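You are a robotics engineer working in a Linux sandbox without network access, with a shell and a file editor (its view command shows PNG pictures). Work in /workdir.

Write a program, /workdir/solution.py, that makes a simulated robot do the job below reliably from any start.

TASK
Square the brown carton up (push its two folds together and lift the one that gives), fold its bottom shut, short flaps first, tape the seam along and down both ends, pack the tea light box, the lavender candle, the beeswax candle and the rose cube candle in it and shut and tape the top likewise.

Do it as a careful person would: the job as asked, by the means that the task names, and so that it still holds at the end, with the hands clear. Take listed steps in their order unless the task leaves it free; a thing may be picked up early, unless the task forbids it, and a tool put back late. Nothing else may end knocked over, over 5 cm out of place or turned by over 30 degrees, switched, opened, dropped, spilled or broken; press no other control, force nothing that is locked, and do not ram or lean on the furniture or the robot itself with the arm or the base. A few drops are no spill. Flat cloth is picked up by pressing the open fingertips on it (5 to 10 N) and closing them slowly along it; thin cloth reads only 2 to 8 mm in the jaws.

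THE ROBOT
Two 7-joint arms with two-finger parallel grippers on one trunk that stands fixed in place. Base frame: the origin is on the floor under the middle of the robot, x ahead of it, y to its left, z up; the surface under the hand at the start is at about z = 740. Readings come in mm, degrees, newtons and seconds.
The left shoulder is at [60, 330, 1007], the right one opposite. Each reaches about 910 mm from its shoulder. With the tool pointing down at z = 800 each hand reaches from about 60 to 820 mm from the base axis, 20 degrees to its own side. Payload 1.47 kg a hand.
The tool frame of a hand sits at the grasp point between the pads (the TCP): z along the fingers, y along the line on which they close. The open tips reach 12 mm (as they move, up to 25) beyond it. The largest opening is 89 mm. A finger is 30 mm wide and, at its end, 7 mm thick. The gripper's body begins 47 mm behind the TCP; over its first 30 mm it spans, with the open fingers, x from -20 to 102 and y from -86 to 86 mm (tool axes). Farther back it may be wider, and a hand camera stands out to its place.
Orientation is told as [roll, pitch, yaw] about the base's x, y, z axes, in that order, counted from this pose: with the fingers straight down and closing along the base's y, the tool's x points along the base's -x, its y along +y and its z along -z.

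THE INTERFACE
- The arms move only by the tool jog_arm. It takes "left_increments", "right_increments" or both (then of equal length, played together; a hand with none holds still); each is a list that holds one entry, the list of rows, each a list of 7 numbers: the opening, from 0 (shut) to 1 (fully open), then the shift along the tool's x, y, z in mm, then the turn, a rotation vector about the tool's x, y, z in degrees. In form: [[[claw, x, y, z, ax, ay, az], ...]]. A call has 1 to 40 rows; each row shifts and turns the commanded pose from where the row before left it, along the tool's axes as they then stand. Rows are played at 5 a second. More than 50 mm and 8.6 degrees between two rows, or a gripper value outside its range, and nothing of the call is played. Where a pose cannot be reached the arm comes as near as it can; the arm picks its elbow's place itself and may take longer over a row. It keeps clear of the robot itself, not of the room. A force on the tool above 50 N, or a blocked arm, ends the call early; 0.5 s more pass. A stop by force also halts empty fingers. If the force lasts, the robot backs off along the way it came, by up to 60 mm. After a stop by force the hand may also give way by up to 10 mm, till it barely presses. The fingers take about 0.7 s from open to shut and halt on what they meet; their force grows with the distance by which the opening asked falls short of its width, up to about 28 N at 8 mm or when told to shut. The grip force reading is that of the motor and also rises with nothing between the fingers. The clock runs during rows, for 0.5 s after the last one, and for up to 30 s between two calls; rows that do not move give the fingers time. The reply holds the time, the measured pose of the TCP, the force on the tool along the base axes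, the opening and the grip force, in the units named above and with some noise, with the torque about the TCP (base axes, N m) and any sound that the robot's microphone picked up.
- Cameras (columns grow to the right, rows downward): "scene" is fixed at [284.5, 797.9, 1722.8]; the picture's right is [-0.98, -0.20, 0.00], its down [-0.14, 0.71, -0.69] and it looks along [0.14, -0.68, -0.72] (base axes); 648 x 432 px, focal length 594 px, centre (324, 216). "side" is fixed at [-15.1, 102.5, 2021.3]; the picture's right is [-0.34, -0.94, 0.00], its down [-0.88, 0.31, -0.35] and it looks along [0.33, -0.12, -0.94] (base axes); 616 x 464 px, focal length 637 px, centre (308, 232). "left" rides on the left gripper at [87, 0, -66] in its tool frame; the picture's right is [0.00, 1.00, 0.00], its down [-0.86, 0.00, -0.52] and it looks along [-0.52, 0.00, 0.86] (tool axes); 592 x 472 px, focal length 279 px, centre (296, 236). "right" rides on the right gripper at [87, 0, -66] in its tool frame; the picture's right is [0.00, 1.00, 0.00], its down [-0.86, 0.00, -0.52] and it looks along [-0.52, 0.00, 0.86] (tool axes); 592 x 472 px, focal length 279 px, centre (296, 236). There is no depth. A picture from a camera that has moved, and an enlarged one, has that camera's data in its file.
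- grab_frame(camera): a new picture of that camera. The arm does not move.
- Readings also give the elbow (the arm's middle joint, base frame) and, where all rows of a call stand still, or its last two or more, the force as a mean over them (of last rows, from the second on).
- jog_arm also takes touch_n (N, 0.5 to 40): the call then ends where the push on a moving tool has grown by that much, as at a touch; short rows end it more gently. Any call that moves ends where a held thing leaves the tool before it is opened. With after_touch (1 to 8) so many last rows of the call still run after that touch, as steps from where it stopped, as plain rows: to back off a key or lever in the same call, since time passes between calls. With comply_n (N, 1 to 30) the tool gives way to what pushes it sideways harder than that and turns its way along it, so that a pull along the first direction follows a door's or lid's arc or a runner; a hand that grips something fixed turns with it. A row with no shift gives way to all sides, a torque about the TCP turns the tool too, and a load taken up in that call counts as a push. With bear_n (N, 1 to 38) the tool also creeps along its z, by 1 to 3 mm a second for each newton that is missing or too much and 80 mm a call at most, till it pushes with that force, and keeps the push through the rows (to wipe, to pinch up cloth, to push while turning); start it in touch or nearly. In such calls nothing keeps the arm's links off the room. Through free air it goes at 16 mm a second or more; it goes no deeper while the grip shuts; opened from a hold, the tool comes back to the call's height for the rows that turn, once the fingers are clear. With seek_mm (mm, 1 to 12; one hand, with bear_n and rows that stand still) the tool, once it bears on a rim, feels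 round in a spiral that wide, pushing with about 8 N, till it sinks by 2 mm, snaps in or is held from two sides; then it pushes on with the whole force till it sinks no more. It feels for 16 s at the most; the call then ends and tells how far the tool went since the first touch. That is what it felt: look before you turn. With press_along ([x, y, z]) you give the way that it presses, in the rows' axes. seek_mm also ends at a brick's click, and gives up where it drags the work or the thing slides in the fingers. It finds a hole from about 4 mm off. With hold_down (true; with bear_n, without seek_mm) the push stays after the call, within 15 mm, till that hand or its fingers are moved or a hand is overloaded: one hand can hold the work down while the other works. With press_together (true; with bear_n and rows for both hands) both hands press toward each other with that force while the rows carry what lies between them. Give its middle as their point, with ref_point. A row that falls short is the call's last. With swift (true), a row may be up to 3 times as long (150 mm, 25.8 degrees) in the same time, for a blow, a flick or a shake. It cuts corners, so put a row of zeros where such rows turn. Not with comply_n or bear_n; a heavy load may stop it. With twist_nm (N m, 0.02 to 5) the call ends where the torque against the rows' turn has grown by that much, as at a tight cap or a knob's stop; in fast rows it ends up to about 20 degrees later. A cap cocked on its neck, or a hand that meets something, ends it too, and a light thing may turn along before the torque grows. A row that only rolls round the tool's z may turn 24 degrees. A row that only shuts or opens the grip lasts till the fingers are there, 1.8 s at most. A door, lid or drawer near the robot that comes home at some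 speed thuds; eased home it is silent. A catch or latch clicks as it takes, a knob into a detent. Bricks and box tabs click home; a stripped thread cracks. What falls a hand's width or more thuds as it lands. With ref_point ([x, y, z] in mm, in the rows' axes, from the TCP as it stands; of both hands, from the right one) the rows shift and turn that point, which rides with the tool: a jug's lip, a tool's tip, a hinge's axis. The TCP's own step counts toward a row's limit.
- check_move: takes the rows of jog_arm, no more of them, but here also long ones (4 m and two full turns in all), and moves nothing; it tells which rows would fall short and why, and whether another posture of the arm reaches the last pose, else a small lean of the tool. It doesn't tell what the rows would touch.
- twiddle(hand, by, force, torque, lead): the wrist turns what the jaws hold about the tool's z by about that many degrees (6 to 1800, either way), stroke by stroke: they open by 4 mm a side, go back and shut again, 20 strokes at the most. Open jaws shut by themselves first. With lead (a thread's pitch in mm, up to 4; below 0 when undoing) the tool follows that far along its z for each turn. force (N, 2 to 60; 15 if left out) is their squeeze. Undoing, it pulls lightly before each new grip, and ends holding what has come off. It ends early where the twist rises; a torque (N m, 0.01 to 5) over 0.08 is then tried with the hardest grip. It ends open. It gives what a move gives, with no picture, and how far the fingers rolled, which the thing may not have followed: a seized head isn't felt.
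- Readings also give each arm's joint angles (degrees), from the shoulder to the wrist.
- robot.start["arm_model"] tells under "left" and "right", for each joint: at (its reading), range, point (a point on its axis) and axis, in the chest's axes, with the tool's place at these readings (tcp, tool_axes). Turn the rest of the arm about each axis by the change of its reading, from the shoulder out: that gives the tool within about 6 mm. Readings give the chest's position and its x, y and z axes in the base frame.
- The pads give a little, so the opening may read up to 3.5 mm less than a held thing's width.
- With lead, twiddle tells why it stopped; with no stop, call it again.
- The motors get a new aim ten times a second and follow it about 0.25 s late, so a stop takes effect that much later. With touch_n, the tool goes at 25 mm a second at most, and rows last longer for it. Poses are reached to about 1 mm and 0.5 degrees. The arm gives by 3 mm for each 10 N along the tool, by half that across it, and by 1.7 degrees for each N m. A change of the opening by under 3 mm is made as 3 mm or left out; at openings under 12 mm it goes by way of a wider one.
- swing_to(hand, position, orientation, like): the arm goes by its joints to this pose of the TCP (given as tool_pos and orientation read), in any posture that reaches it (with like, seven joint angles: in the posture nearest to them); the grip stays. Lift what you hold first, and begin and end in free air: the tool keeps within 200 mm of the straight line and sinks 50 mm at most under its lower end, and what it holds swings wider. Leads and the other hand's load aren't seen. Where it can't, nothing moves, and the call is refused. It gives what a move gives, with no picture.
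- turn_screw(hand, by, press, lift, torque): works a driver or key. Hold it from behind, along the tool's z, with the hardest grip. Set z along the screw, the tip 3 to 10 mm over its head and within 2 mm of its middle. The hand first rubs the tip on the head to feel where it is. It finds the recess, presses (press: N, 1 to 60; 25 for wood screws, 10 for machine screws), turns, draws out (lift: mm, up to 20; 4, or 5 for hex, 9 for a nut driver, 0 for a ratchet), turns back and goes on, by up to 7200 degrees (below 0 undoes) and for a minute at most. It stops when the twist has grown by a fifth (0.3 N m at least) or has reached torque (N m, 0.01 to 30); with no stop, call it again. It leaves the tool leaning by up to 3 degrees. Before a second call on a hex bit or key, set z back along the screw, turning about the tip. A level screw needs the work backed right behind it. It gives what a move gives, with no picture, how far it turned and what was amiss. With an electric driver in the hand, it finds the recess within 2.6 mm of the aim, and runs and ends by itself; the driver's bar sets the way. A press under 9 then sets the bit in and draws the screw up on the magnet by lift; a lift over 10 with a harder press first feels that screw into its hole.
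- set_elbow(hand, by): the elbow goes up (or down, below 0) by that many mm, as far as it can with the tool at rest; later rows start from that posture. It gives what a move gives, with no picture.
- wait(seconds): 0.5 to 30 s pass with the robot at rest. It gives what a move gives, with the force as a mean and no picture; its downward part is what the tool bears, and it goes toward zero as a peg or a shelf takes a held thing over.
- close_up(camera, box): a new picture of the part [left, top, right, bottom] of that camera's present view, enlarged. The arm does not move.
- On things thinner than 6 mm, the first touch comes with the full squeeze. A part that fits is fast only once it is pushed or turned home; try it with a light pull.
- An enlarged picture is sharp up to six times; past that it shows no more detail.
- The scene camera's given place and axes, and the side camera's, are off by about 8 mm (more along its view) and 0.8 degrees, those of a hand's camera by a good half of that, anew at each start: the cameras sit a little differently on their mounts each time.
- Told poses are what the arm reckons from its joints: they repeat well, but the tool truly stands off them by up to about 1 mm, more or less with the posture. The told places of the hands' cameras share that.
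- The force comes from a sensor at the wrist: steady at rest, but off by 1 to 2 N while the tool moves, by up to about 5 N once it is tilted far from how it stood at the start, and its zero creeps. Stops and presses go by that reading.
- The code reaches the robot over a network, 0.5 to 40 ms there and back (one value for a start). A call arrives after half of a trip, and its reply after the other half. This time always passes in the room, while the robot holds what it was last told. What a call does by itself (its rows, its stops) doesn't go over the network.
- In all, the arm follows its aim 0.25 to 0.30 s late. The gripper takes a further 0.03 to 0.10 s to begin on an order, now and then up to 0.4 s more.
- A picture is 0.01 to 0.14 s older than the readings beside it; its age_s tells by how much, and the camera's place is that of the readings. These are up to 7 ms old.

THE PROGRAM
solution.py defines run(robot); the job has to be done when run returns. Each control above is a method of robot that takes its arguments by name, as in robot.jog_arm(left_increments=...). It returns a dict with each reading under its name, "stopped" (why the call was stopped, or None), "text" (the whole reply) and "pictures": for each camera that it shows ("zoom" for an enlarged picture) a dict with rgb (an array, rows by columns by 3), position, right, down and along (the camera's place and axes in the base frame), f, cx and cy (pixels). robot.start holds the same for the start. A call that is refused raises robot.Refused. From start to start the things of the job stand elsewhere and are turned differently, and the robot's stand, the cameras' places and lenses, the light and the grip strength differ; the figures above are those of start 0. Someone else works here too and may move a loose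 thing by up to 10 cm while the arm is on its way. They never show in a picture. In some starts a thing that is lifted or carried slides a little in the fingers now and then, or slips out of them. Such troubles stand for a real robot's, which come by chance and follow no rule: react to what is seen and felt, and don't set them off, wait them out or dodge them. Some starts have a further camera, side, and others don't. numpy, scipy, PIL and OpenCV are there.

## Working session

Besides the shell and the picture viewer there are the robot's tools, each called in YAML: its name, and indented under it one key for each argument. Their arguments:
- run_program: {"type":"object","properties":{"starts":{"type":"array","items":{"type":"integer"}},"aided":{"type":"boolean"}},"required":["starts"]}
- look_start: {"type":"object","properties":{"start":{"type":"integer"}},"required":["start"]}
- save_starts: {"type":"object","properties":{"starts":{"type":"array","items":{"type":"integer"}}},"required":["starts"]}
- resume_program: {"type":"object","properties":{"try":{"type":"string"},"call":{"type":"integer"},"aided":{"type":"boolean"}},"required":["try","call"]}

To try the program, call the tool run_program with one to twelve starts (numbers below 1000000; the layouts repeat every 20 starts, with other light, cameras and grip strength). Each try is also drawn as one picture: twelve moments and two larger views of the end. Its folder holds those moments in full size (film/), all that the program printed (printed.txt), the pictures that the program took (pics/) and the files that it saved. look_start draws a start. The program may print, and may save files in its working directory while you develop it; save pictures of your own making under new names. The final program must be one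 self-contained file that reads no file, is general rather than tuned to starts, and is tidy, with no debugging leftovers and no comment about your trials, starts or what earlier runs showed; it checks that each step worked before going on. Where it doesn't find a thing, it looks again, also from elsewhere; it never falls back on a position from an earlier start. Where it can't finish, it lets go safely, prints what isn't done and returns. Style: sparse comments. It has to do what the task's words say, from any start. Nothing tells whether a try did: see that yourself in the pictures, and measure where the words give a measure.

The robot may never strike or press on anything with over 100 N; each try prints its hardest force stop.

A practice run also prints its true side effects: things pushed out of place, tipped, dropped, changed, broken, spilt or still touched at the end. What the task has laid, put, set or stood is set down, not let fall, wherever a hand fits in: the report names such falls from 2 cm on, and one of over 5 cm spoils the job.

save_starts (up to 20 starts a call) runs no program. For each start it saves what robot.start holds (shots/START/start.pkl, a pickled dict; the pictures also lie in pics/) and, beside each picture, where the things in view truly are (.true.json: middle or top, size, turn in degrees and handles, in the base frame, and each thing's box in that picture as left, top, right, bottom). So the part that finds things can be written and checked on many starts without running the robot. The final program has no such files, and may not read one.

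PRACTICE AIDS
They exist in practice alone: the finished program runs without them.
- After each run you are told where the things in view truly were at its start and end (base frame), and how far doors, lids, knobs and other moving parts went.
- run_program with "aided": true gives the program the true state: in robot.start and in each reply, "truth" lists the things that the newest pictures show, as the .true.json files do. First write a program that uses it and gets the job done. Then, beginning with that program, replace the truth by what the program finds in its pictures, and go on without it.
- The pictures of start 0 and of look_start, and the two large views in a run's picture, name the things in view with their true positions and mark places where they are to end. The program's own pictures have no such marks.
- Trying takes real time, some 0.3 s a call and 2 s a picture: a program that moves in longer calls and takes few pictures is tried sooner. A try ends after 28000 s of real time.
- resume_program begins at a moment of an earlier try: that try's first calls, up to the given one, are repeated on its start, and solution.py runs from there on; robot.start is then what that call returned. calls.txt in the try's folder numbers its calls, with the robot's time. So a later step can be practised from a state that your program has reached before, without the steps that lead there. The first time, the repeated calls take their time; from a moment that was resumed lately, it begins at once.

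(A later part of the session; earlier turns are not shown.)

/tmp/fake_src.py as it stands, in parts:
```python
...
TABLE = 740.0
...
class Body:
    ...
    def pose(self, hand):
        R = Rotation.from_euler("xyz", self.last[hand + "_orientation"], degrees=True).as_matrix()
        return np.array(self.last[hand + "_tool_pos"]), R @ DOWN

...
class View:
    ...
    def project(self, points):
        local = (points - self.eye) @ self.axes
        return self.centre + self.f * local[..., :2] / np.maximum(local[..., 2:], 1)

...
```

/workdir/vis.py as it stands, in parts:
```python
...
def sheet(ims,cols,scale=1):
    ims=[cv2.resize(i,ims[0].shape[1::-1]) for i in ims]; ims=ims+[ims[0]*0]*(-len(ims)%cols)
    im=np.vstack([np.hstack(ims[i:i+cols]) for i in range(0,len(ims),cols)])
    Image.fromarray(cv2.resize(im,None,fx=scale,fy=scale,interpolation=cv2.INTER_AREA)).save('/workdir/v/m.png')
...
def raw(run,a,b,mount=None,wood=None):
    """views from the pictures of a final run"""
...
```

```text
truly, at the end (base frame, mm): brown carton middle [528.0, -144.0, 792.0], turned -71.0 degrees; tea light box middle [450.0, -99.0, 765.0], turned 19.0 degrees; brown carton inside top [465.0, -166.0, 748.0], turned -71.0 degrees; lavender candle middle [495.0, -161.0, 765.0], turned 177.0 degrees; beeswax candle middle [433.0, -172.0, 761.0], turned -51.0 degrees; rose cube candle middle [479.0, -227.0, 765.0], turned -70.0 degrees; brown carton right top flap middle [486.0, -227.0, 839.0], turned to 90.7 degrees (shut 90.0, open 0.0); brown carton back top flap middle [434.0, -178.0, 843.0], turned to 90.4 degrees (shut 90.0, open 0.0); brown carton right wall middle [497.0, -258.0, 792.0], turned to 89.4 degrees (shut 90.0, open 0.0); brown carton front top flap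 middle [497.0, -155.0, 843.0], turned to 90.4 degrees (shut 90.0, open 0.0); brown carton back wall middle [402.0, -189.0, 792.0], turned to 90.6 degrees (shut 90.0, open 0.0); brown carton left top flap middle [444.0, -107.0, 839.0], turned to 90.8 degrees (shut 90.0, open 0.0); red tape gun middle [429.0, -478.0, 769.0], turned 5.0 degrees; brown carton back bottom flap middle [434.0, -178.0, 742.0], turned to 90.0 degrees (shut 90.0, open 0.0); brown carton front bottom flap middle [497.0, -155.0, 742.0], turned to 90.0 degrees (shut 90.0, open 0.0); brown carton left wall middle [433.0, -75.0, 792.0], turned to 89.4 degrees (shut 90.0, open 0.0)
truly, parts that move: brown carton back bottom flap turns from 90 (shut) to 0 (open) degrees: 0 at the start, 0 to 90.5 on the way, 90 at the end; brown carton back wall turns from 90 (shut) to 0 (open) degrees: 178 at the start, 46.7 to 178 on the way, 90.6 at the end; brown carton front bottom flap turns from 90 (shut) to 0 (open) degrees: 0 at the start, 0 to 90.5 on the way, 90 at the end; brown carton left bottom flap turns from 90 (shut) to 0 (open) degrees: 0 at the start, 0 to 150.1 on the way, 89.7 at the end; brown carton left wall turns from 90 (shut) to 0 (open) degrees: 2 at the start, 2 to 133.3 on the way, 89.4 at the end; brown carton back top flap turns from 90 (shut) to 0 (open) degrees: 0 at the start, -132.8 to 90.5 on the way, 90.4 at the end; brown carton front top flap turns from 90 (shut) to 0 (open) degrees: 0 at the start, -122 to 90.5 on the way, 90.4 at the end; brown carton left top flap turns from 90 (shut) to 0 (open) degrees: 0 at the start, 0 to 146.7 on the way, 90.8 at the end
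Trouble: the tea has slipped out of the fingers
The carton is packed and taped.

start 5016: the program ran to its end; ended at 1121 s after 556 calls; force stops 0; side effects: none; picture: runs/079_start5016/film.png
truly, at the start (base frame, mm): brown carton middle [592.0, -140.0, 742.0], turned -52.0 degrees; tea light box middle [499.0, 59.0, 758.0], turned 40.0 degrees; brown carton inside top [556.0, -167.0, 808.0], turned -52.0 degrees; lavender candle middle [340.0, 12.0, 760.0], turned 0.0 degrees; beeswax candle middle [715.0, -6.0, 757.0], turned -37.0 degrees; rose cube candle middle [669.0, 80.0, 758.0], turned 126.0 degrees; brown carton left bottom flap middle [510.0, -165.0, 748.0], turned to 0.0 degrees (shut 90.0, open 0.0); brown carton front bottom flap middle [525.0, -191.0, 742.0], turned to 0.0 degrees (shut 90.0, open 0.0); brown carton left wall middle [573.0, -116.0, 748.0], turned to 2.0 degrees (shut 90.0, open 0.0); brown carton back bottom flap middle [605.0, -294.0, 750.0], turned to 0.0 degrees (shut 90.0, open 0.0); brown carton left top flap middle [636.0, -67.0, 748.0], turned to 0.0 degrees (shut 90.0, open 0.0); brown carton back wall middle [671.0, -243.0, 750.0], turned to 178.0 degrees (shut 90.0, open 0.0); brown carton front top flap middle [658.0, -89.0, 742.0], turned to 0.0 degrees (shut 90.0, open 0.0); brown carton back top flap middle [737.0, -192.0, 750.0], turned to 0.0 degrees (shut 90.0, open 0.0)
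truly, at the end (base frame, mm): brown carton middle [569.0, -73.0, 792.0], turned -70.0 degrees; tea light box middle [493.0, -38.0, 765.0], turned 22.0 degrees; brown carton inside top [506.0, -96.0, 748.0], turned -70.0 degrees; lavender candle middle [539.0, -93.0, 765.0], turned 19.0 degrees; beeswax candle middle [473.0, -108.0, 761.0], turned -46.0 degrees; rose cube candle middle [524.0, -157.0, 765.0], turned 110.0 degrees; room door lever middle [530.0, 546.0, 1021.0], turned to -0.0 degrees (shut 0.0, open 40.0); brown carton right top flap middle [528.0, -156.0, 839.0], turned to 90.7 degrees (shut 90.0, open 0.0); brown carton right wall middle [540.0, -188.0, 792.0], turned to 89.3 degrees (shut 90.0, open 0.0); brown carton back top flap middle [475.0, -109.0, 843.0], turned to 90.4 degrees (shut 90.0, open 0.0); brown carton front top flap middle [538.0, -84.0, 843.0], turned to 90.4 degrees (shut 90.0, open 0.0); brown carton back wall middle [444.0, -121.0, 792.0], turned to 90.7 degrees (shut 90.0, open 0.0); brown carton left top flap middle [485.0, -37.0, 839.0], turned to 90.7 degrees (shut 90.0, open 0.0); brown carton back bottom flap middle [475.0, -109.0, 742.0], turned to 90.0 degrees (shut 90.0, open 0.0); brown carton front bottom flap middle [538.0, -84.0, 742.0], turned to 90.0 degrees (shut 90.0, open 0.0); brown carton left wall middle [473.0, -6.0, 792.0], turned to 89.3 degrees (shut 90.0, open 0.0)
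truly, parts that move: brown carton left bottom flap turns from 90 (shut) to 0 (open) degrees: 0 at the start, 0 to 146.4 on the way, 89.6 at the end; brown carton front bottom flap turns from 90 (shut) to 0 (open) degrees: 0 at the start, 0 to 90.4 on the way, 90 at the end; brown carton left wall turns from 90 (shut) to 0 (open) degrees: 2 at the start, 2 to 133.5 on the way, 89.3 at the end; brown carton back bottom flap turns from 90 (shut) to 0 (open) degrees: 0 at the start, 0 to 90.4 on the way, 90 at the end; brown carton left top flap turns from 90 (shut) to 0 (open) degrees: 0 at the start, 0 to 146.7 on the way, 90.7 at the end; brown carton back wall turns from 90 (shut) to 0 (open) degrees: 178 at the start, 46.5 to 178 on the way, 90.7 at the end; brown carton front top flap turns from 90 (shut) to 0 (open) degrees: 0 at the start, -123.5 to 90.4 on the way, 90.4 at the end; brown carton back top flap turns from 90 (shut) to 0 (open) degrees: 0 at the start, -133.6 to 90.5 on the way, 90.4 at the end
Trouble: out of the arms' reach
The carton is packed and taped.

start 5017: the program ran to its end; ended at 1148 s after 582 calls; force stops 0; side effects: none; picture: runs/079_start5017/film.png
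truly, at the start (base frame, mm): brown carton middle [385.0, 28.0, 742.0], turned -102.0 degrees; tea light box middle [573.0, -32.0, 758.0], turned 152.0 degrees; brown carton inside top [341.0, 38.0, 808.0], turned -102.0 degrees; lavender candle middle [260.0, 151.0, 760.0], turned 150.0 degrees; beeswax candle middle [258.0, 250.0, 757.0], turned -64.0 degrees; rose cube candle middle [572.0, 156.0, 758.0], turned -141.0 degrees; brown carton back top flap middle [439.0, -117.0, 750.0], turned to 0.0 degrees (shut 90.0, open 0.0); brown carton right top flap middle [429.0, -145.0, 744.0], turned to -0.0 degrees (shut 90.0, open 0.0); brown carton back wall middle [357.0, -99.0, 750.0], turned to 178.0 degrees (shut 90.0, open 0.0); brown carton right wall middle [351.0, -128.0, 744.0], turned to 2.0 degrees (shut 90.0, open 0.0); brown carton front top flap middle [467.0, 10.0, 742.0], turned to 0.0 degrees (shut 90.0, open 0.0); brown carton left top flap middle [469.0, 41.0, 748.0], turned to 0.0 degrees (shut 90.0, open 0.0); red tape gun middle [387.0, -297.0, 769.0], turned -7.0 degrees; brown carton back bottom flap middle [275.0, -81.0, 750.0], turned to 0.0 degrees (shut 90.0, open 0.0); brown carton left wall middle [391.0, 58.0, 748.0], turned to 2.0 degrees (shut 90.0, open 0.0); brown carton right bottom flap middle [273.0, -111.0, 744.0], turned to -0.0 degrees (shut 90.0, open 0.0)
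truly, at the end (base frame, mm): brown carton middle [531.0, -72.0, 792.0], turned -70.0 degrees; tea light box middle [497.0, -153.0, 765.0], turned -160.0 degrees; brown carton inside top [468.0, -95.0, 748.0], turned -70.0 degrees; lavender candle middle [496.0, -82.0, 764.0], turned 172.0 degrees; beeswax candle middle [440.0, -112.0, 761.0], turned -105.0 degrees; rose cube candle middle [442.0, -40.0, 765.0], turned -160.0 degrees; brown carton right top flap middle [490.0, -155.0, 838.0], turned to 92.4 degrees (shut 90.0, open 0.0); red tape gun middle [387.0, -296.0, 769.0], turned -7.0 degrees; brown carton right wall middle [501.0, -187.0, 792.0], turned to 89.7 degrees (shut 90.0, open 0.0); brown carton back top flap middle [436.0, -107.0, 843.0], turned to 90.5 degrees (shut 90.0, open 0.0); brown carton front top flap middle [499.0, -84.0, 843.0], turned to 90.5 degrees (shut 90.0, open 0.0); brown wax sponge middle [468.0, -461.0, 747.0], turned 0.0 degrees; brown carton back wall middle [405.0, -119.0, 792.0], turned to 90.3 degrees (shut 90.0, open 0.0); brown carton left top flap middle [446.0, -36.0, 838.0], turned to 92.4 degrees (shut 90.0, open 0.0); yellow wax sponge middle [310.0, -461.0, 747.0], turned 0.0 degrees; brown carton back bottom flap middle [436.0, -107.0, 742.0], turned to 90.0 degrees (shut 90.0, open 0.0)
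truly, parts that move: brown carton back top flap turns from 90 (shut) to 0 (open) degrees: 0 at the start, -133 to 90.6 on the way, 90.5 at the end; brown carton right top flap turns from 90 (shut) to 0 (open) degrees: -0 at the start, -0 to 146.5 on the way, 92.4 at the end; brown carton back wall turns from 90 (shut) to 0 (open) degrees: 178 at the start, 46.2 to 178 on the way, 90.3 at the end; brown carton right wall turns from 90 (shut) to 0 (open) degrees: 2 at the start, 2 to 133.8 on the way, 89.7 at the end; brown carton front top flap turns from 90 (shut) to 0 (open) degrees: 0 at the start, -121.8 to 90.6 on the way, 90.5 at the end; brown carton left top flap turns from 90 (shut) to 0 (open) degrees: 0 at the start, 0 to 146.5 on the way, 92.4 at the end; brown carton back bottom flap turns from 90 (shut) to 0 (open) degrees: 0 at the start, 0 to 90.5 on the way, 90 at the end; brown carton left wall turns from 90 (shut) to 0 (open) degrees: 2 at the start, 2 to 133.8 on the way, 89.7 at the end
The carton is packed and taped.

start 5018: the program ran to its end; ended at 1172 s after 606 calls; force stops 0; side effects: none; picture: runs/079_start5018/film.png
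truly, at the start (base frame, mm): brown carton middle [313.0, -204.0, 742.0], turned -75.0 degrees; tea light box middle [323.0, -23.0, 758.0], turned -77.0 degrees; brown carton inside top [270.0, -215.0, 808.0], turned -75.0 degrees; lavender candle middle [212.0, -22.0, 760.0], turned -160.0 degrees; beeswax candle middle [447.0, 11.0, 757.0], turned 116.0 degrees; rose cube candle middle [542.0, -35.0, 758.0], turned 132.0 degrees; red tape gun middle [430.0, -481.0, 769.0], turned 9.0 degrees; brown carton back top flap middle [427.0, -308.0, 750.0], turned to 0.0 degrees (shut 90.0, open 0.0); brown carton back wall middle [346.0, -329.0, 750.0], turned to 178.0 degrees (shut 90.0, open 0.0); brown carton right wall middle [354.0, -359.0, 744.0], turned to 2.0 degrees (shut 90.0, open 0.0); brown carton right bottom flap middle [277.0, -379.0, 744.0], turned to -0.0 degrees (shut 90.0, open 0.0); brown carton back bottom flap middle [265.0, -351.0, 750.0], turned to 0.0 degrees (shut 90.0, open 0.0); brown carton left top flap middle [383.0, -154.0, 748.0], turned to 0.0 degrees (shut 90.0, open 0.0); brown carton front top flap middle [394.0, -182.0, 742.0], turned to 0.0 degrees (shut 90.0, open 0.0); brown carton left wall middle [306.0, -175.0, 748.0], turned to 2.0 degrees (shut 90.0, open 0.0); brown carton front bottom flap middle [232.0, -225.0, 742.0], turned to 0.0 degrees (shut 90.0, open 0.0)
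truly, at the end (base frame, mm): brown carton middle [528.0, -122.0, 792.0], turned -70.0 degrees; tea light box middle [450.0, -79.0, 765.0], turned 20.0 degrees; brown carton inside top [465.0, -145.0, 748.0], turned -70.0 degrees; lavender candle middle [496.0, -139.0, 765.0], turned -140.0 degrees; beeswax candle middle [431.0, -155.0, 761.0], turned 139.0 degrees; rose cube candle middle [482.0, -205.0, 765.0], turned 110.0 degrees; brown carton right top flap middle [487.0, -206.0, 839.0], turned to 90.6 degrees (shut 90.0, open 0.0); brown carton back top flap middle [434.0, -158.0, 843.0], turned to 90.4 degrees (shut 90.0, open 0.0); brown carton right wall middle [499.0, -237.0, 792.0], turned to 89.0 degrees (shut 90.0, open 0.0); brown carton front top flap middle [497.0, -133.0, 843.0], turned to 90.4 degrees (shut 90.0, open 0.0); brown carton back wall middle [403.0, -170.0, 792.0], turned to 91.0 degrees (shut 90.0, open 0.0); red tape gun middle [428.0, -479.0, 769.0], turned 8.0 degrees; brown carton left top flap middle [444.0, -86.0, 839.0], turned to 90.8 degrees (shut 90.0, open 0.0); brown carton back bottom flap middle [434.0, -158.0, 742.0], turned to 90.0 degrees (shut 90.0, open 0.0); brown carton front bottom flap middle [497.0, -133.0, 742.0], turned to 90.0 degrees (shut 90.0, open 0.0); brown carton left wall middle [432.0, -55.0, 792.0], turned to 89.0 degrees (shut 90.0, open 0.0)
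truly, parts that move: brown carton back top flap turns from 90 (shut) to 0 (open) degrees: 0 at the start, -131.2 to 90.5 on the way, 90.4 at the end; brown carton back wall turns from 90 (shut) to 0 (open) degrees: 178 at the start, 47.8 to 178 on the way, 91 at the end; brown carton right wall turns from 90 (shut) to 0 (open) degrees: 2 at the start, 2 to 132.2 on the way, 89 at the end; brown carton right bottom flap turns from 90 (shut) to 0 (open) degrees: -0 at the start, -0 to 148.2 on the way, 89.7 at the end; brown carton back bottom flap turns from 90 (shut) to 0 (open) degrees: 0 at the start, 0 to 90.4 on the way, 90 at the end; brown carton left top flap turns from 90 (shut) to 0 (open) degrees: 0 at the start, 0 to 146.7 on the way, 90.8 at the end; brown carton front top flap turns from 90 (shut) to 0 (open) degrees: 0 at the start, -124.2 to 90.4 on the way, 90.4 at the end; brown carton left wall turns from 90 (shut) to 0 (open) degrees: 2 at the start, 2 to 132.2 on the way, 89 at the end
The carton is packed and taped.

start 5019: the program ran to its end; ended at 1152 s after 594 calls; force stops 0; side effects: none; picture: runs/079_start5019/film.png
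truly, at the start (base frame, mm): brown carton middle [365.0, -32.0, 742.0], turned -95.0 degrees; tea light box middle [575.0, 173.0, 758.0], turned -15.0 degrees; brown carton inside top [320.0, -28.0, 808.0], turned -95.0 degrees; lavender candle middle [340.0, 121.0, 760.0], turned -101.0 degrees; beeswax candle middle [451.0, 120.0, 757.0], turned 93.0 degrees; rose cube candle middle [538.0, -102.0, 758.0], turned -143.0 degrees; brown carton back top flap middle [437.0, -169.0, 750.0], turned to 0.0 degrees (shut 90.0, open 0.0); carton leaflet middle [790.0, -131.0, 873.0], turned -93.0 degrees; brown carton front top flap middle [448.0, -40.0, 742.0], turned to 0.0 degrees (shut 90.0, open 0.0); red tape gun middle [444.0, -384.0, 769.0], turned -4.0 degrees; brown carton left top flap middle [447.0, -10.0, 748.0], turned to 0.0 degrees (shut 90.0, open 0.0); brown carton back wall middle [353.0, -162.0, 750.0], turned to 178.0 degrees (shut 90.0, open 0.0); brown carton left wall middle [367.0, -3.0, 748.0], turned to 2.0 degrees (shut 90.0, open 0.0); brown carton back bottom flap middle [270.0, -154.0, 750.0], turned to 0.0 degrees (shut 90.0, open 0.0); brown carton front bottom flap middle [281.0, -25.0, 742.0], turned to 0.0 degrees (shut 90.0, open 0.0); brown carton left bottom flap middle [288.0, 5.0, 748.0], turned to 0.0 degrees (shut 90.0, open 0.0)
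truly, at the end (base frame, mm): brown carton middle [541.0, -91.0, 792.0], turned -70.0 degrees; tea light box middle [509.0, -177.0, 765.0], turned 20.0 degrees; brown carton inside top [478.0, -114.0, 748.0], turned -70.0 degrees; lavender candle middle [507.0, -101.0, 763.0], turned -111.0 degrees; beeswax candle middle [448.0, -129.0, 761.0], turned 111.0 degrees; rose cube candle middle [452.0, -59.0, 765.0], turned -160.0 degrees; brown carton right top flap middle [499.0, -175.0, 839.0], turned to 90.4 degrees (shut 90.0, open 0.0); red tape gun middle [445.0, -382.0, 769.0], turned -4.0 degrees; brown carton right wall middle [511.0, -206.0, 792.0], turned to 88.9 degrees (shut 90.0, open 0.0); brown carton back top flap middle [447.0, -127.0, 843.0], turned to 90.4 degrees (shut 90.0, open 0.0); brown carton front top flap middle [509.0, -102.0, 843.0], turned to 90.4 degrees (shut 90.0, open 0.0); brown carton back wall middle [416.0, -139.0, 792.0], turned to 91.1 degrees (shut 90.0, open 0.0); brown carton left top flap middle [457.0, -55.0, 839.0], turned to 90.3 degrees (shut 90.0, open 0.0); brown wax sponge middle [518.0, -511.0, 747.0], turned 0.0 degrees; brown carton back bottom flap middle [447.0, -127.0, 742.0], turned to 90.0 degrees (shut 90.0, open 0.0); yellow wax sponge middle [360.0, -511.0, 747.0], turned 0.0 degrees
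truly, parts that move: brown carton back top flap turns from 90 (shut) to 0 (open) degrees: 0 at the start, -131.9 to 90.5 on the way, 90.4 at the end; brown carton front top flap turns from 90 (shut) to 0 (open) degrees: 0 at the start, -124.7 to 90.4 on the way, 90.4 at the end; brown carton left top flap turns from 90 (shut) to 0 (open) degrees: 0 at the start, -1.2 to 146.5 on the way, 90.3 at the end; brown carton back wall turns from 90 (shut) to 0 (open) degrees: 178 at the start, 46.7 to 178 on the way, 91.1 at the end; brown carton left wall turns from 90 (shut) to 0 (open) degrees: 2 at the start, 2 to 133.3 on the way, 88.9 at the end; brown carton back bottom flap turns from 90 (shut) to 0 (open) degrees: 0 at the start, 0 to 90.4 on the way, 90 at the end; brown carton front bottom flap turns from 90 (shut) to 0 (open) degrees: 0 at the start, 0 to 90.4 on the way, 90 at the end; brown carton left bottom flap turns from 90 (shut) to 0 (open) degrees: 0 at the start, 0 to 150 on the way, 89.7 at the end
The carton is packed and taped.
```

```bash
cd /workdir; cat > seams.py <<'E'
"""contact sheet of the pictures taken just after each taping"""
from vis import *
rows=[]
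for run in sorted(glob.glob(f'runs/{sys.argv[1]}_*')):
    V=raw(run[5:],1,9999); ims=[]
    # a look at the held gun (right hand alone, several in a row) followed by a left/right pair
    pairs=[k for k in range(3,len(V)-1) if V[k].hand=='left' and V[k+1].hand=='right' and int(V[k+1].name)==int(V[k].name)+1 and all(v.hand=='right' for v in V[k-3:k]) and V[k-2].pose[0][2]>950]
    for k in pairs[-2:]:
        c=(V[k].pose[0]+V[k+1].pose[0])/2; c[2]=TABLE+(150 if k!=pairs[-1] else 85)
        for v in V[k:k+2]:
            u=v.project(c[None])[0]; im=cv2.resize(cv2.getRectSubPix(v.rgb,(170,170),(float(u[0]),float(u[1])-15)),(196,196),interpolation=cv2.INTER_CUBIC)
            ims.append(cv2.putText(im[::-1,::-1].copy(),run[-4:]+(' top ' if k==pairs[-1] else ' bot ')+v.hand[0],(2,12),0,.42,(255,255,255),1))
    rows+=ims
sheet(rows,8)
E
python3 seams.py 079
```

```text
(no output)
```

View /workdir/v/m.png

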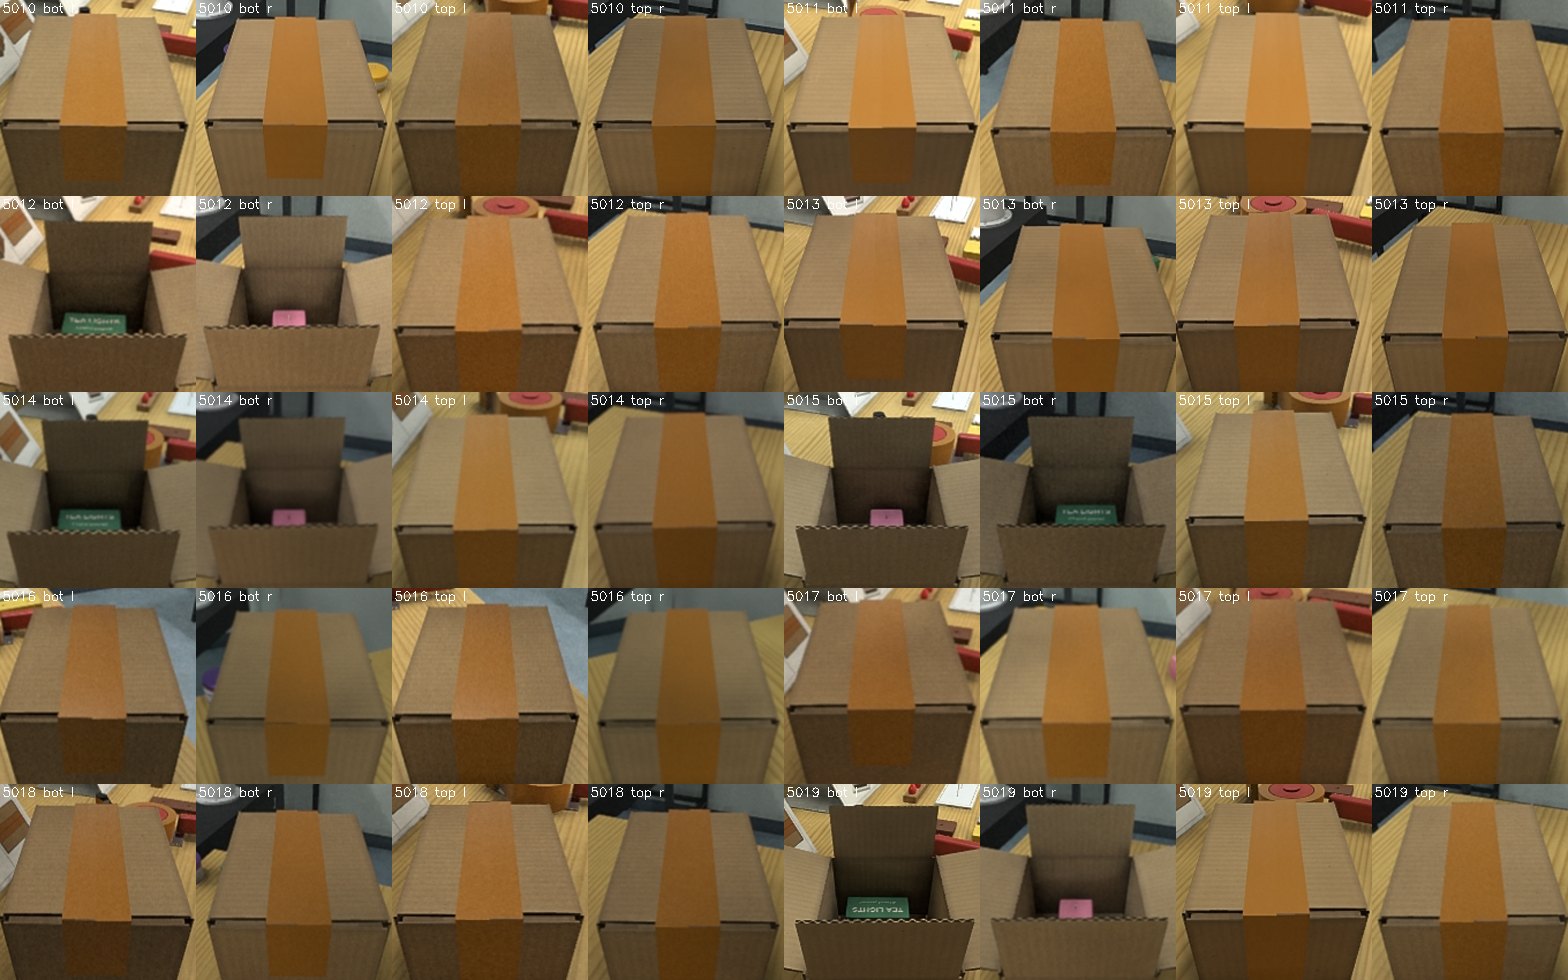

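```bash
cd /workdir && sed -i 's/and V\[k-2\].pose\[0\]\[2\]>950\]/and V[k-2].pose[0][2]>950 and all(v.hand=="right" for v in V[k-3:k]) and abs(V[k-3].pose[1][2,2])<.75]/; s/(float(u\[0\]),float(u\[1\])-15)/(float(u[0]),float(u[1])-28)/' seams.py && sed -i "s/glob.glob(f'runs\/{sys.argv\[1\]}_\*')/glob.glob(f'runs\/{sys.argv[1]}*')/" seams.py && python3 seams.py "079_start501[2459]"
```

```text
(no output)
```

View /workdir/v/m.png

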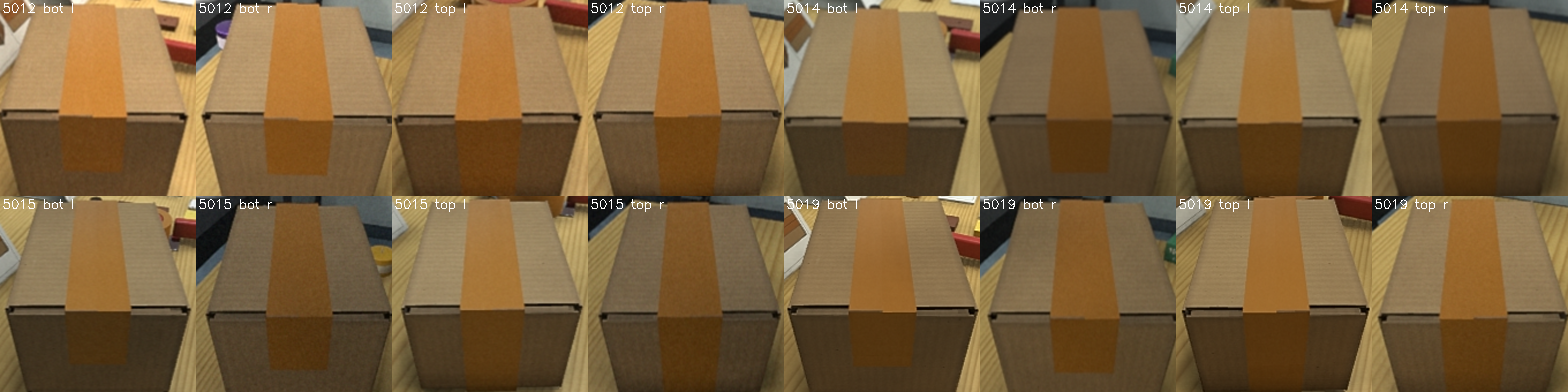

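```bash
cd /workdir && cmp solution.py old/final_079.py && echo same
```

```text
same
```

run_program:
  starts: [6000,6001,6002,6003,6004,6005,6006,6007,6008,6009]

```text
start 6000: the program ran to its end; ended at 1195 s after 621 calls; force stops 0; side effects: none; picture: runs/080_start6000/film.png
truly, at the start (base frame, mm): tea light box middle [384.0, 156.0, 758.0], turned 3.0 degrees; brown carton inside top [270.0, -57.0, 808.0], turned -71.0 degrees; lavender candle middle [266.0, 120.0, 760.0], turned -69.0 degrees; beeswax candle middle [494.0, 144.0, 757.0], turned -33.0 degrees; rose cube candle middle [551.0, 45.0, 758.0], turned -173.0 degrees; brown carton back top flap middle [434.0, -137.0, 750.0], turned to 0.0 degrees (shut 90.0, open 0.0); brown carton right top flap middle [441.0, -167.0, 744.0], turned to -0.0 degrees (shut 90.0, open 0.0); brown carton back wall middle [355.0, -165.0, 750.0], turned to 178.0 degrees (shut 90.0, open 0.0); brown carton right wall middle [365.0, -194.0, 744.0], turned to 2.0 degrees (shut 90.0, open 0.0); brown carton left top flap middle [378.0, 12.0, 748.0], turned to 0.0 degrees (shut 90.0, open 0.0); red tape gun middle [429.0, -337.0, 769.0], turned 9.0 degrees; brown carton front top flap middle [391.0, -15.0, 742.0], turned to 0.0 degrees (shut 90.0, open 0.0); brown carton back bottom flap middle [276.0, -193.0, 750.0], turned to 0.0 degrees (shut 90.0, open 0.0); brown carton right bottom flap middle [290.0, -220.0, 744.0], turned to -0.0 degrees (shut 90.0, open 0.0); brown carton left wall middle [302.0, -14.0, 748.0], turned to 2.0 degrees (shut 90.0, open 0.0); brown carton front bottom flap middle [233.0, -70.0, 742.0], turned to 0.0 degrees (shut 90.0, open 0.0)
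truly, at the end (base frame, mm): brown carton middle [529.0, -72.0, 792.0], turned -70.0 degrees; tea light box middle [451.0, -30.0, 765.0], turned 20.0 degrees; brown carton inside top [467.0, -95.0, 748.0], turned -70.0 degrees; lavender candle middle [497.0, -87.0, 763.0], turned -49.0 degrees; beeswax candle middle [433.0, -103.0, 761.0], turned -8.0 degrees; rose cube candle middle [482.0, -155.0, 765.0], turned -160.0 degrees; brown carton right top flap middle [488.0, -156.0, 839.0], turned to 90.7 degrees (shut 90.0, open 0.0); red tape gun middle [427.0, -339.0, 769.0], turned 9.0 degrees; brown carton right wall middle [500.0, -187.0, 792.0], turned to 89.0 degrees (shut 90.0, open 0.0); brown carton back top flap middle [436.0, -109.0, 843.0], turned to 90.4 degrees (shut 90.0, open 0.0); brown carton front top flap middle [498.0, -84.0, 843.0], turned to 90.4 degrees (shut 90.0, open 0.0); brown carton back wall middle [404.0, -120.0, 792.0], turned to 91.0 degrees (shut 90.0, open 0.0); brown wax sponge middle [468.0, -511.0, 747.0], turned 0.0 degrees; brown carton left top flap middle [445.0, -36.0, 839.0], turned to 90.7 degrees (shut 90.0, open 0.0); brown carton back bottom flap middle [436.0, -109.0, 742.0], turned to 90.0 degrees (shut 90.0, open 0.0); room door lever middle [813.0, 462.0, 1021.0], turned to -0.0 degrees (shut 0.0, open 40.0)
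truly, parts that move: brown carton back top flap turns from 90 (shut) to 0 (open) degrees: 0 at the start, -133.2 to 90.5 on the way, 90.4 at the end; brown carton right top flap turns from 90 (shut) to 0 (open) degrees: -0 at the start, -0 to 146.5 on the way, 90.7 at the end; brown carton back wall turns from 90 (shut) to 0 (open) degrees: 178 at the start, 47.3 to 178 on the way, 91 at the end; brown carton right wall turns from 90 (shut) to 0 (open) degrees: 2 at the start, 2 to 132.7 on the way, 89 at the end; brown carton left top flap turns from 90 (shut) to 0 (open) degrees: 0 at the start, 0 to 146.6 on the way, 90.7 at the end; brown carton front top flap turns from 90 (shut) to 0 (open) degrees: 0 at the start, -123.3 to 90.4 on the way, 90.4 at the end; brown carton back bottom flap turns from 90 (shut) to 0 (open) degrees: 0 at the start, 0 to 90.4 on the way, 90 at the end; brown carton right bottom flap turns from 90 (shut) to 0 (open) degrees: -0 at the start, -0 to 149.7 on the way, 89.7 at the end
The carton is packed and taped.

start 6001: the program ran to its end; ended at 1284 s after 661 calls; force stops 0; side effects: none; picture: runs/080_start6001/film.png
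truly, at the start (base frame, mm): brown carton middle [350.0, -180.0, 742.0], turned -72.0 degrees; tea light box middle [424.0, 60.0, 758.0], turned 86.0 degrees; brown carton inside top [308.0, -195.0, 808.0], turned -72.0 degrees; lavender candle middle [321.0, 58.0, 760.0], turned 32.0 degrees; beeswax candle middle [540.0, 35.0, 757.0], turned -78.0 degrees; rose cube candle middle [517.0, -103.0, 758.0], turned -167.0 degrees; brown carton back wall middle [391.0, -304.0, 750.0], turned to 178.0 degrees (shut 90.0, open 0.0); brown carton back top flap middle [471.0, -277.0, 750.0], turned to 0.0 degrees (shut 90.0, open 0.0); brown carton right wall middle [401.0, -332.0, 744.0], turned to 2.0 degrees (shut 90.0, open 0.0); red tape gun middle [425.0, -461.0, 769.0], turned 2.0 degrees; brown carton back bottom flap middle [312.0, -330.0, 750.0], turned to 0.0 degrees (shut 90.0, open 0.0); brown carton right bottom flap middle [325.0, -358.0, 744.0], turned to -0.0 degrees (shut 90.0, open 0.0); brown carton front top flap middle [430.0, -154.0, 742.0], turned to 0.0 degrees (shut 90.0, open 0.0); brown carton left top flap middle [416.0, -127.0, 748.0], turned to 0.0 degrees (shut 90.0, open 0.0); brown carton left wall middle [341.0, -152.0, 748.0], turned to 2.0 degrees (shut 90.0, open 0.0); brown carton front bottom flap middle [271.0, -207.0, 742.0], turned to 0.0 degrees (shut 90.0, open 0.0)
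truly, at the end (base frame, mm): brown carton middle [529.0, -131.0, 792.0], turned -70.0 degrees; tea light box middle [451.0, -89.0, 765.0], turned -159.0 degrees; brown carton inside top [466.0, -154.0, 748.0], turned -70.0 degrees; lavender candle middle [495.0, -145.0, 763.0], turned 51.0 degrees; beeswax candle middle [435.0, -163.0, 761.0], turned -55.0 degrees; rose cube candle middle [484.0, -215.0, 765.0], turned -159.0 degrees; brown carton right top flap middle [488.0, -215.0, 839.0], turned to 90.2 degrees (shut 90.0, open 0.0); brown carton back top flap middle [435.0, -168.0, 843.0], turned to 90.3 degrees (shut 90.0, open 0.0); brown carton right wall middle [500.0, -246.0, 792.0], turned to 89.1 degrees (shut 90.0, open 0.0); brown carton front top flap middle [498.0, -142.0, 843.0], turned to 90.4 degrees (shut 90.0, open 0.0); brown carton back wall middle [404.0, -179.0, 792.0], turned to 90.9 degrees (shut 90.0, open 0.0); red tape gun middle [423.0, -463.0, 769.0], turned 3.0 degrees; brown carton left top flap middle [445.0, -95.0, 839.0], turned to 90.2 degrees (shut 90.0, open 0.0); carton leaflet middle [733.0, -282.0, 873.0], turned -90.0 degrees; brown carton back bottom flap middle [435.0, -168.0, 742.0], turned to 90.0 degrees (shut 90.0, open 0.0); brown carton front bottom flap middle [498.0, -142.0, 742.0], turned to 90.0 degrees (shut 90.0, open 0.0)
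truly, parts that move: brown carton back wall turns from 90 (shut) to 0 (open) degrees: 178 at the start, 45 to 178 on the way, 90.9 at the end; brown carton back top flap turns from 90 (shut) to 0 (open) degrees: 0 at the start, -131.8 to 90.4 on the way, 90.3 at the end; brown carton right wall turns from 90 (shut) to 0 (open) degrees: 2 at the start, 2 to 135 on the way, 89.1 at the end; brown carton back bottom flap turns from 90 (shut) to 0 (open) degrees: 0 at the start, 0 to 90.4 on the way, 90 at the end; brown carton right bottom flap turns from 90 (shut) to 0 (open) degrees: -0 at the start, -0 to 148.9 on the way, 89.7 at the end; brown carton front top flap turns from 90 (shut) to 0 (open) degrees: 0 at the start, -123.2 to 90.4 on the way, 90.4 at the end; brown carton left top flap turns from 90 (shut) to 0 (open) degrees: 0 at the start, 0 to 146.6 on the way, 90.2 at the end; brown carton left wall turns from 90 (shut) to 0 (open) degrees: 2 at the start, 2 to 135 on the way, 89.1 at the end
Trouble: the rose has slipped out of the fingers
Trouble: the rose is not between the fingers
The carton is packed and taped.

start 6002: the program ran to its end; ended at 1013 s after 508 calls; force stops 0; side effects: none; picture: runs/080_start6002/film.png
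truly, at the start (base frame, mm): brown carton middle [465.0, -122.0, 742.0], turned -75.0 degrees; tea light box middle [551.0, 100.0, 758.0], turned 15.0 degrees; brown carton inside top [422.0, -134.0, 808.0], turned -75.0 degrees; lavender candle middle [387.0, 97.0, 760.0], turned -112.0 degrees; beeswax candle middle [655.0, -40.0, 757.0], turned 179.0 degrees; rose cube candle middle [705.0, 53.0, 758.0], turned -119.0 degrees; brown carton back wall middle [499.0, -248.0, 750.0], turned to 178.0 degrees (shut 90.0, open 0.0); brown carton back bottom flap middle [418.0, -270.0, 750.0], turned to 0.0 degrees (shut 90.0, open 0.0); brown carton back top flap middle [580.0, -226.0, 750.0], turned to 0.0 degrees (shut 90.0, open 0.0); red tape gun middle [532.0, -406.0, 769.0], turned 0.0 degrees; brown carton front bottom flap middle [384.0, -144.0, 742.0], turned to 0.0 degrees (shut 90.0, open 0.0); brown carton left bottom flap middle [380.0, -114.0, 748.0], turned to 0.0 degrees (shut 90.0, open 0.0); brown carton left wall middle [458.0, -93.0, 748.0], turned to 2.0 degrees (shut 90.0, open 0.0); brown carton front top flap middle [546.0, -100.0, 742.0], turned to 0.0 degrees (shut 90.0, open 0.0); brown carton left top flap middle [535.0, -72.0, 748.0], turned to 0.0 degrees (shut 90.0, open 0.0); yellow wax sponge middle [410.0, -561.0, 747.0], turned 0.0 degrees
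truly, at the end (base frame, mm): brown carton middle [548.0, -126.0, 792.0], turned -70.0 degrees; tea light box middle [470.0, -88.0, 765.0], turned 25.0 degrees; brown carton inside top [485.0, -149.0, 748.0], turned -70.0 degrees; lavender candle middle [517.0, -144.0, 765.0], turned -96.0 degrees; beeswax candle middle [451.0, -160.0, 761.0], turned -157.0 degrees; rose cube candle middle [502.0, -211.0, 765.0], turned -71.0 degrees; brown carton right top flap middle [507.0, -209.0, 838.0], turned to 91.2 degrees (shut 90.0, open 0.0); brown carton back top flap middle [454.0, -161.0, 843.0], turned to 90.4 degrees (shut 90.0, open 0.0); brown carton right wall middle [518.0, -241.0, 792.0], turned to 89.5 degrees (shut 90.0, open 0.0); brown carton front top flap middle [517.0, -138.0, 843.0], turned to 90.4 degrees (shut 90.0, open 0.0); red tape gun middle [531.0, -405.0, 769.0], turned -1.0 degrees; brown carton back wall middle [423.0, -172.0, 792.0], turned to 90.5 degrees (shut 90.0, open 0.0); brown carton left top flap middle [464.0, -89.0, 838.0], turned to 91.3 degrees (shut 90.0, open 0.0); brown carton back bottom flap middle [454.0, -161.0, 742.0], turned to 90.0 degrees (shut 90.0, open 0.0); brown carton front bottom flap middle [517.0, -138.0, 742.0], turned to 90.0 degrees (shut 90.0, open 0.0); brown carton left wall middle [453.0, -58.0, 792.0], turned to 89.5 degrees (shut 90.0, open 0.0)
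truly, parts that move: brown carton back wall turns from 90 (shut) to 0 (open) degrees: 178 at the start, 46.7 to 178 on the way, 90.5 at the end; brown carton back bottom flap turns from 90 (shut) to 0 (open) degrees: 0 at the start, 0 to 90.5 on the way, 90 at the end; brown carton back top flap turns from 90 (shut) to 0 (open) degrees: 0 at the start, -132.4 to 90.5 on the way, 90.4 at the end; brown carton front bottom flap turns from 90 (shut) to 0 (open) degrees: 0 at the start, 0 to 90.5 on the way, 90 at the end; brown carton left bottom flap turns from 90 (shut) to 0 (open) degrees: 0 at the start, 0 to 149.6 on the way, 89.7 at the end; brown carton left wall turns from 90 (shut) to 0 (open) degrees: 2 at the start, 2 to 133.3 on the way, 89.5 at the end; brown carton front top flap turns from 90 (shut) to 0 (open) degrees: 0 at the start, -122 to 90.5 on the way, 90.4 at the end; brown carton left top flap turns from 90 (shut) to 0 (open) degrees: 0 at the start, 0 to 146.6 on the way, 91.3 at the end
The carton is packed and taped.

start 6003: the program ran to its end; ended at 1267 s after 669 calls; force stops 0; side effects: none; picture: runs/080_start6003/film.png
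truly, at the start (base frame, mm): brown carton middle [444.0, -131.0, 742.0], turned -125.0 degrees; tea light box middle [454.0, 71.0, 758.0], turned -90.0 degrees; brown carton inside top [408.0, -105.0, 808.0], turned -125.0 degrees; lavender candle middle [244.0, 84.0, 760.0], turned -95.0 degrees; beeswax candle middle [578.0, 112.0, 757.0], turned 141.0 degrees; rose cube candle middle [561.0, 22.0, 758.0], turned 129.0 degrees; brown carton back top flap middle [437.0, -286.0, 750.0], turned to 0.0 degrees (shut 90.0, open 0.0); brown carton back wall middle [368.0, -237.0, 750.0], turned to 178.0 degrees (shut 90.0, open 0.0); brown carton right top flap middle [416.0, -308.0, 744.0], turned to -0.0 degrees (shut 90.0, open 0.0); red tape gun middle [447.0, -393.0, 769.0], turned -1.0 degrees; brown carton right wall middle [351.0, -262.0, 744.0], turned to 2.0 degrees (shut 90.0, open 0.0); brown carton front top flap middle [512.0, -180.0, 742.0], turned to 0.0 degrees (shut 90.0, open 0.0); brown carton back bottom flap middle [300.0, -188.0, 750.0], turned to 0.0 degrees (shut 90.0, open 0.0); brown carton left top flap middle [526.0, -153.0, 748.0], turned to 0.0 degrees (shut 90.0, open 0.0); brown carton left wall middle [461.0, -107.0, 748.0], turned to 2.0 degrees (shut 90.0, open 0.0); brown carton right bottom flap middle [286.0, -215.0, 744.0], turned to -0.0 degrees (shut 90.0, open 0.0)
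truly, at the end (base frame, mm): brown carton middle [529.0, -74.0, 792.0], turned -70.0 degrees; tea light box middle [451.0, -32.0, 765.0], turned 20.0 degrees; brown carton inside top [466.0, -97.0, 748.0], turned -70.0 degrees; lavender candle middle [498.0, -92.0, 765.0], turned -105.0 degrees; beeswax candle middle [434.0, -105.0, 761.0], turned 161.0 degrees; rose cube candle middle [482.0, -159.0, 765.0], turned 110.0 degrees; brown carton right top flap middle [488.0, -158.0, 839.0], turned to 90.5 degrees (shut 90.0, open 0.0); red tape gun middle [447.0, -393.0, 769.0], turned -1.0 degrees; brown carton right wall middle [499.0, -189.0, 792.0], turned to 88.8 degrees (shut 90.0, open 0.0); brown carton back top flap middle [436.0, -110.0, 843.0], turned to 90.4 degrees (shut 90.0, open 0.0); brown carton front top flap middle [498.0, -85.0, 843.0], turned to 90.4 degrees (shut 90.0, open 0.0); brown carton back wall middle [404.0, -122.0, 792.0], turned to 91.2 degrees (shut 90.0, open 0.0); brown carton left top flap middle [446.0, -38.0, 839.0], turned to 90.7 degrees (shut 90.0, open 0.0); room door lever middle [813.0, 412.0, 1021.0], turned to -0.0 degrees (shut 0.0, open 40.0); brown carton back bottom flap middle [436.0, -110.0, 742.0], turned to 90.0 degrees (shut 90.0, open 0.0); brown wax sponge middle [468.0, -561.0, 747.0], turned 0.0 degrees
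truly, parts that move: brown carton back top flap turns from 90 (shut) to 0 (open) degrees: 0 at the start, -133.1 to 90.4 on the way, 90.4 at the end; brown carton back wall turns from 90 (shut) to 0 (open) degrees: 178 at the start, 47.7 to 178 on the way, 91.2 at the end; brown carton right top flap turns from 90 (shut) to 0 (open) degrees: -0 at the start, -1 to 146.5 on the way, 90.5 at the end; brown carton right wall turns from 90 (shut) to 0 (open) degrees: 2 at the start, 2 to 132.3 on the way, 88.8 at the end; brown carton front top flap turns from 90 (shut) to 0 (open) degrees: 0 at the start, -121.6 to 90.4 on the way, 90.4 at the end; brown carton back bottom flap turns from 90 (shut) to 0 (open) degrees: 0 at the start, 0 to 90.4 on the way, 90 at the end; brown carton left top flap turns from 90 (shut) to 0 (open) degrees: 0 at the start, 0 to 146.7 on the way, 90.7 at the end; brown carton left wall turns from 90 (shut) to 0 (open) degrees: 2 at the start, 2 to 132.3 on the way, 88.8 at the end
Trouble: the tea is not between the fingers
The carton is packed and taped.

start 6004: the program ran to its end; ended at 1044 s after 524 calls; force stops 0; side effects: none; picture: runs/080_start6004/film.png
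truly, at the start (base frame, mm): brown carton middle [482.0, -59.0, 742.0], turned -95.0 degrees; tea light box middle [532.0, 170.0, 758.0], turned 4.0 degrees; brown carton inside top [437.0, -55.0, 808.0], turned -95.0 degrees; lavender candle middle [429.0, 108.0, 760.0], turned -58.0 degrees; beeswax candle middle [690.0, 52.0, 757.0], turned 45.0 degrees; rose cube candle middle [627.0, 178.0, 758.0], turned -107.0 degrees; brown carton back wall middle [471.0, -188.0, 750.0], turned to 178.0 degrees (shut 90.0, open 0.0); brown carton back bottom flap middle [388.0, -181.0, 750.0], turned to 0.0 degrees (shut 90.0, open 0.0); brown carton back top flap middle [555.0, -195.0, 750.0], turned to 0.0 degrees (shut 90.0, open 0.0); brown carton front bottom flap middle [398.0, -52.0, 742.0], turned to 0.0 degrees (shut 90.0, open 0.0); brown carton left wall middle [484.0, -29.0, 748.0], turned to 2.0 degrees (shut 90.0, open 0.0); brown carton left bottom flap middle [404.0, -22.0, 748.0], turned to 0.0 degrees (shut 90.0, open 0.0); brown carton front top flap middle [565.0, -65.0, 742.0], turned to 0.0 degrees (shut 90.0, open 0.0); brown carton left top flap middle [564.0, -35.0, 748.0], turned to 0.0 degrees (shut 90.0, open 0.0); red tape gun middle [557.0, -380.0, 769.0], turned -5.0 degrees
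truly, at the end (base frame, mm): brown carton middle [549.0, -102.0, 792.0], turned -70.0 degrees; tea light box middle [471.0, -60.0, 765.0], turned 20.0 degrees; brown carton inside top [486.0, -125.0, 748.0], turned -70.0 degrees; lavender candle middle [516.0, -116.0, 763.0], turned -40.0 degrees; beeswax candle middle [455.0, -133.0, 761.0], turned 66.0 degrees; rose cube candle middle [505.0, -185.0, 765.0], turned -70.0 degrees; brown carton right top flap middle [508.0, -186.0, 839.0], turned to 90.1 degrees (shut 90.0, open 0.0); brown carton back top flap middle [456.0, -139.0, 843.0], turned to 90.3 degrees (shut 90.0, open 0.0); brown carton right wall middle [520.0, -217.0, 792.0], turned to 88.5 degrees (shut 90.0, open 0.0); red tape gun middle [557.0, -380.0, 769.0], turned -5.0 degrees; brown carton front top flap middle [518.0, -113.0, 843.0], turned to 90.4 degrees (shut 90.0, open 0.0); brown carton back wall middle [424.0, -150.0, 792.0], turned to 91.5 degrees (shut 90.0, open 0.0); brown carton left top flap middle [465.0, -66.0, 839.0], turned to 90.1 degrees (shut 90.0, open 0.0); yellow wax sponge middle [460.0, -511.0, 747.0], turned 0.0 degrees; brown carton back bottom flap middle [456.0, -139.0, 742.0], turned to 90.0 degrees (shut 90.0, open 0.0); brown carton front bottom flap middle [518.0, -113.0, 742.0], turned to 90.0 degrees (shut 90.0, open 0.0)
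truly, parts that move: brown carton back wall turns from 90 (shut) to 0 (open) degrees: 178 at the start, 47.5 to 178 on the way, 91.5 at the end; brown carton back bottom flap turns from 90 (shut) to 0 (open) degrees: 0 at the start, 0 to 90.4 on the way, 90 at the end; brown carton back top flap turns from 90 (shut) to 0 (open) degrees: 0 at the start, -133.7 to 90.4 on the way, 90.3 at the end; brown carton front bottom flap turns from 90 (shut) to 0 (open) degrees: 0 at the start, 0 to 90.4 on the way, 90 at the end; brown carton left wall turns from 90 (shut) to 0 (open) degrees: 2 at the start, 2 to 132.5 on the way, 88.5 at the end; brown carton left bottom flap turns from 90 (shut) to 0 (open) degrees: 0 at the start, 0 to 149 on the way, 89.7 at the end; brown carton front top flap turns from 90 (shut) to 0 (open) degrees: 0 at the start, -122.8 to 90.4 on the way, 90.4 at the end; brown carton left top flap turns from 90 (shut) to 0 (open) degrees: 0 at the start, 0 to 146.5 on the way, 90.1 at the end
The carton is packed and taped.

start 6005: the program ran to its end; ended at 1090 s after 548 calls; force stops 0; side effects: none; picture: runs/080_start6005/film.png
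truly, at the start (base frame, mm): brown carton middle [517.0, -190.0, 742.0], turned -94.0 degrees; tea light box middle [487.0, -12.0, 758.0], turned -153.0 degrees; brown carton inside top [472.0, -187.0, 808.0], turned -94.0 degrees; lavender candle middle [374.0, 1.0, 760.0], turned 62.0 degrees; beeswax candle middle [594.0, -8.0, 757.0], turned -69.0 degrees; rose cube candle middle [702.0, -23.0, 758.0], turned 12.0 degrees; brown carton back bottom flap middle [424.0, -313.0, 750.0], turned to 0.0 degrees (shut 90.0, open 0.0); brown carton right bottom flap middle [426.0, -344.0, 744.0], turned to -0.0 degrees (shut 90.0, open 0.0); brown carton front bottom flap middle [433.0, -184.0, 742.0], turned to 0.0 degrees (shut 90.0, open 0.0); brown carton left bottom flap middle [439.0, -154.0, 748.0], turned to 0.0 degrees (shut 90.0, open 0.0); brown carton back wall middle [508.0, -319.0, 750.0], turned to 178.0 degrees (shut 90.0, open 0.0); brown carton right wall middle [506.0, -349.0, 744.0], turned to 2.0 degrees (shut 90.0, open 0.0); brown carton left wall middle [519.0, -160.0, 748.0], turned to 2.0 degrees (shut 90.0, open 0.0); brown carton back top flap middle [591.0, -325.0, 750.0], turned to 0.0 degrees (shut 90.0, open 0.0); brown carton right top flap middle [585.0, -355.0, 744.0], turned to -0.0 degrees (shut 90.0, open 0.0); brown carton left top flap middle [598.0, -165.0, 748.0], turned to 0.0 degrees (shut 90.0, open 0.0)
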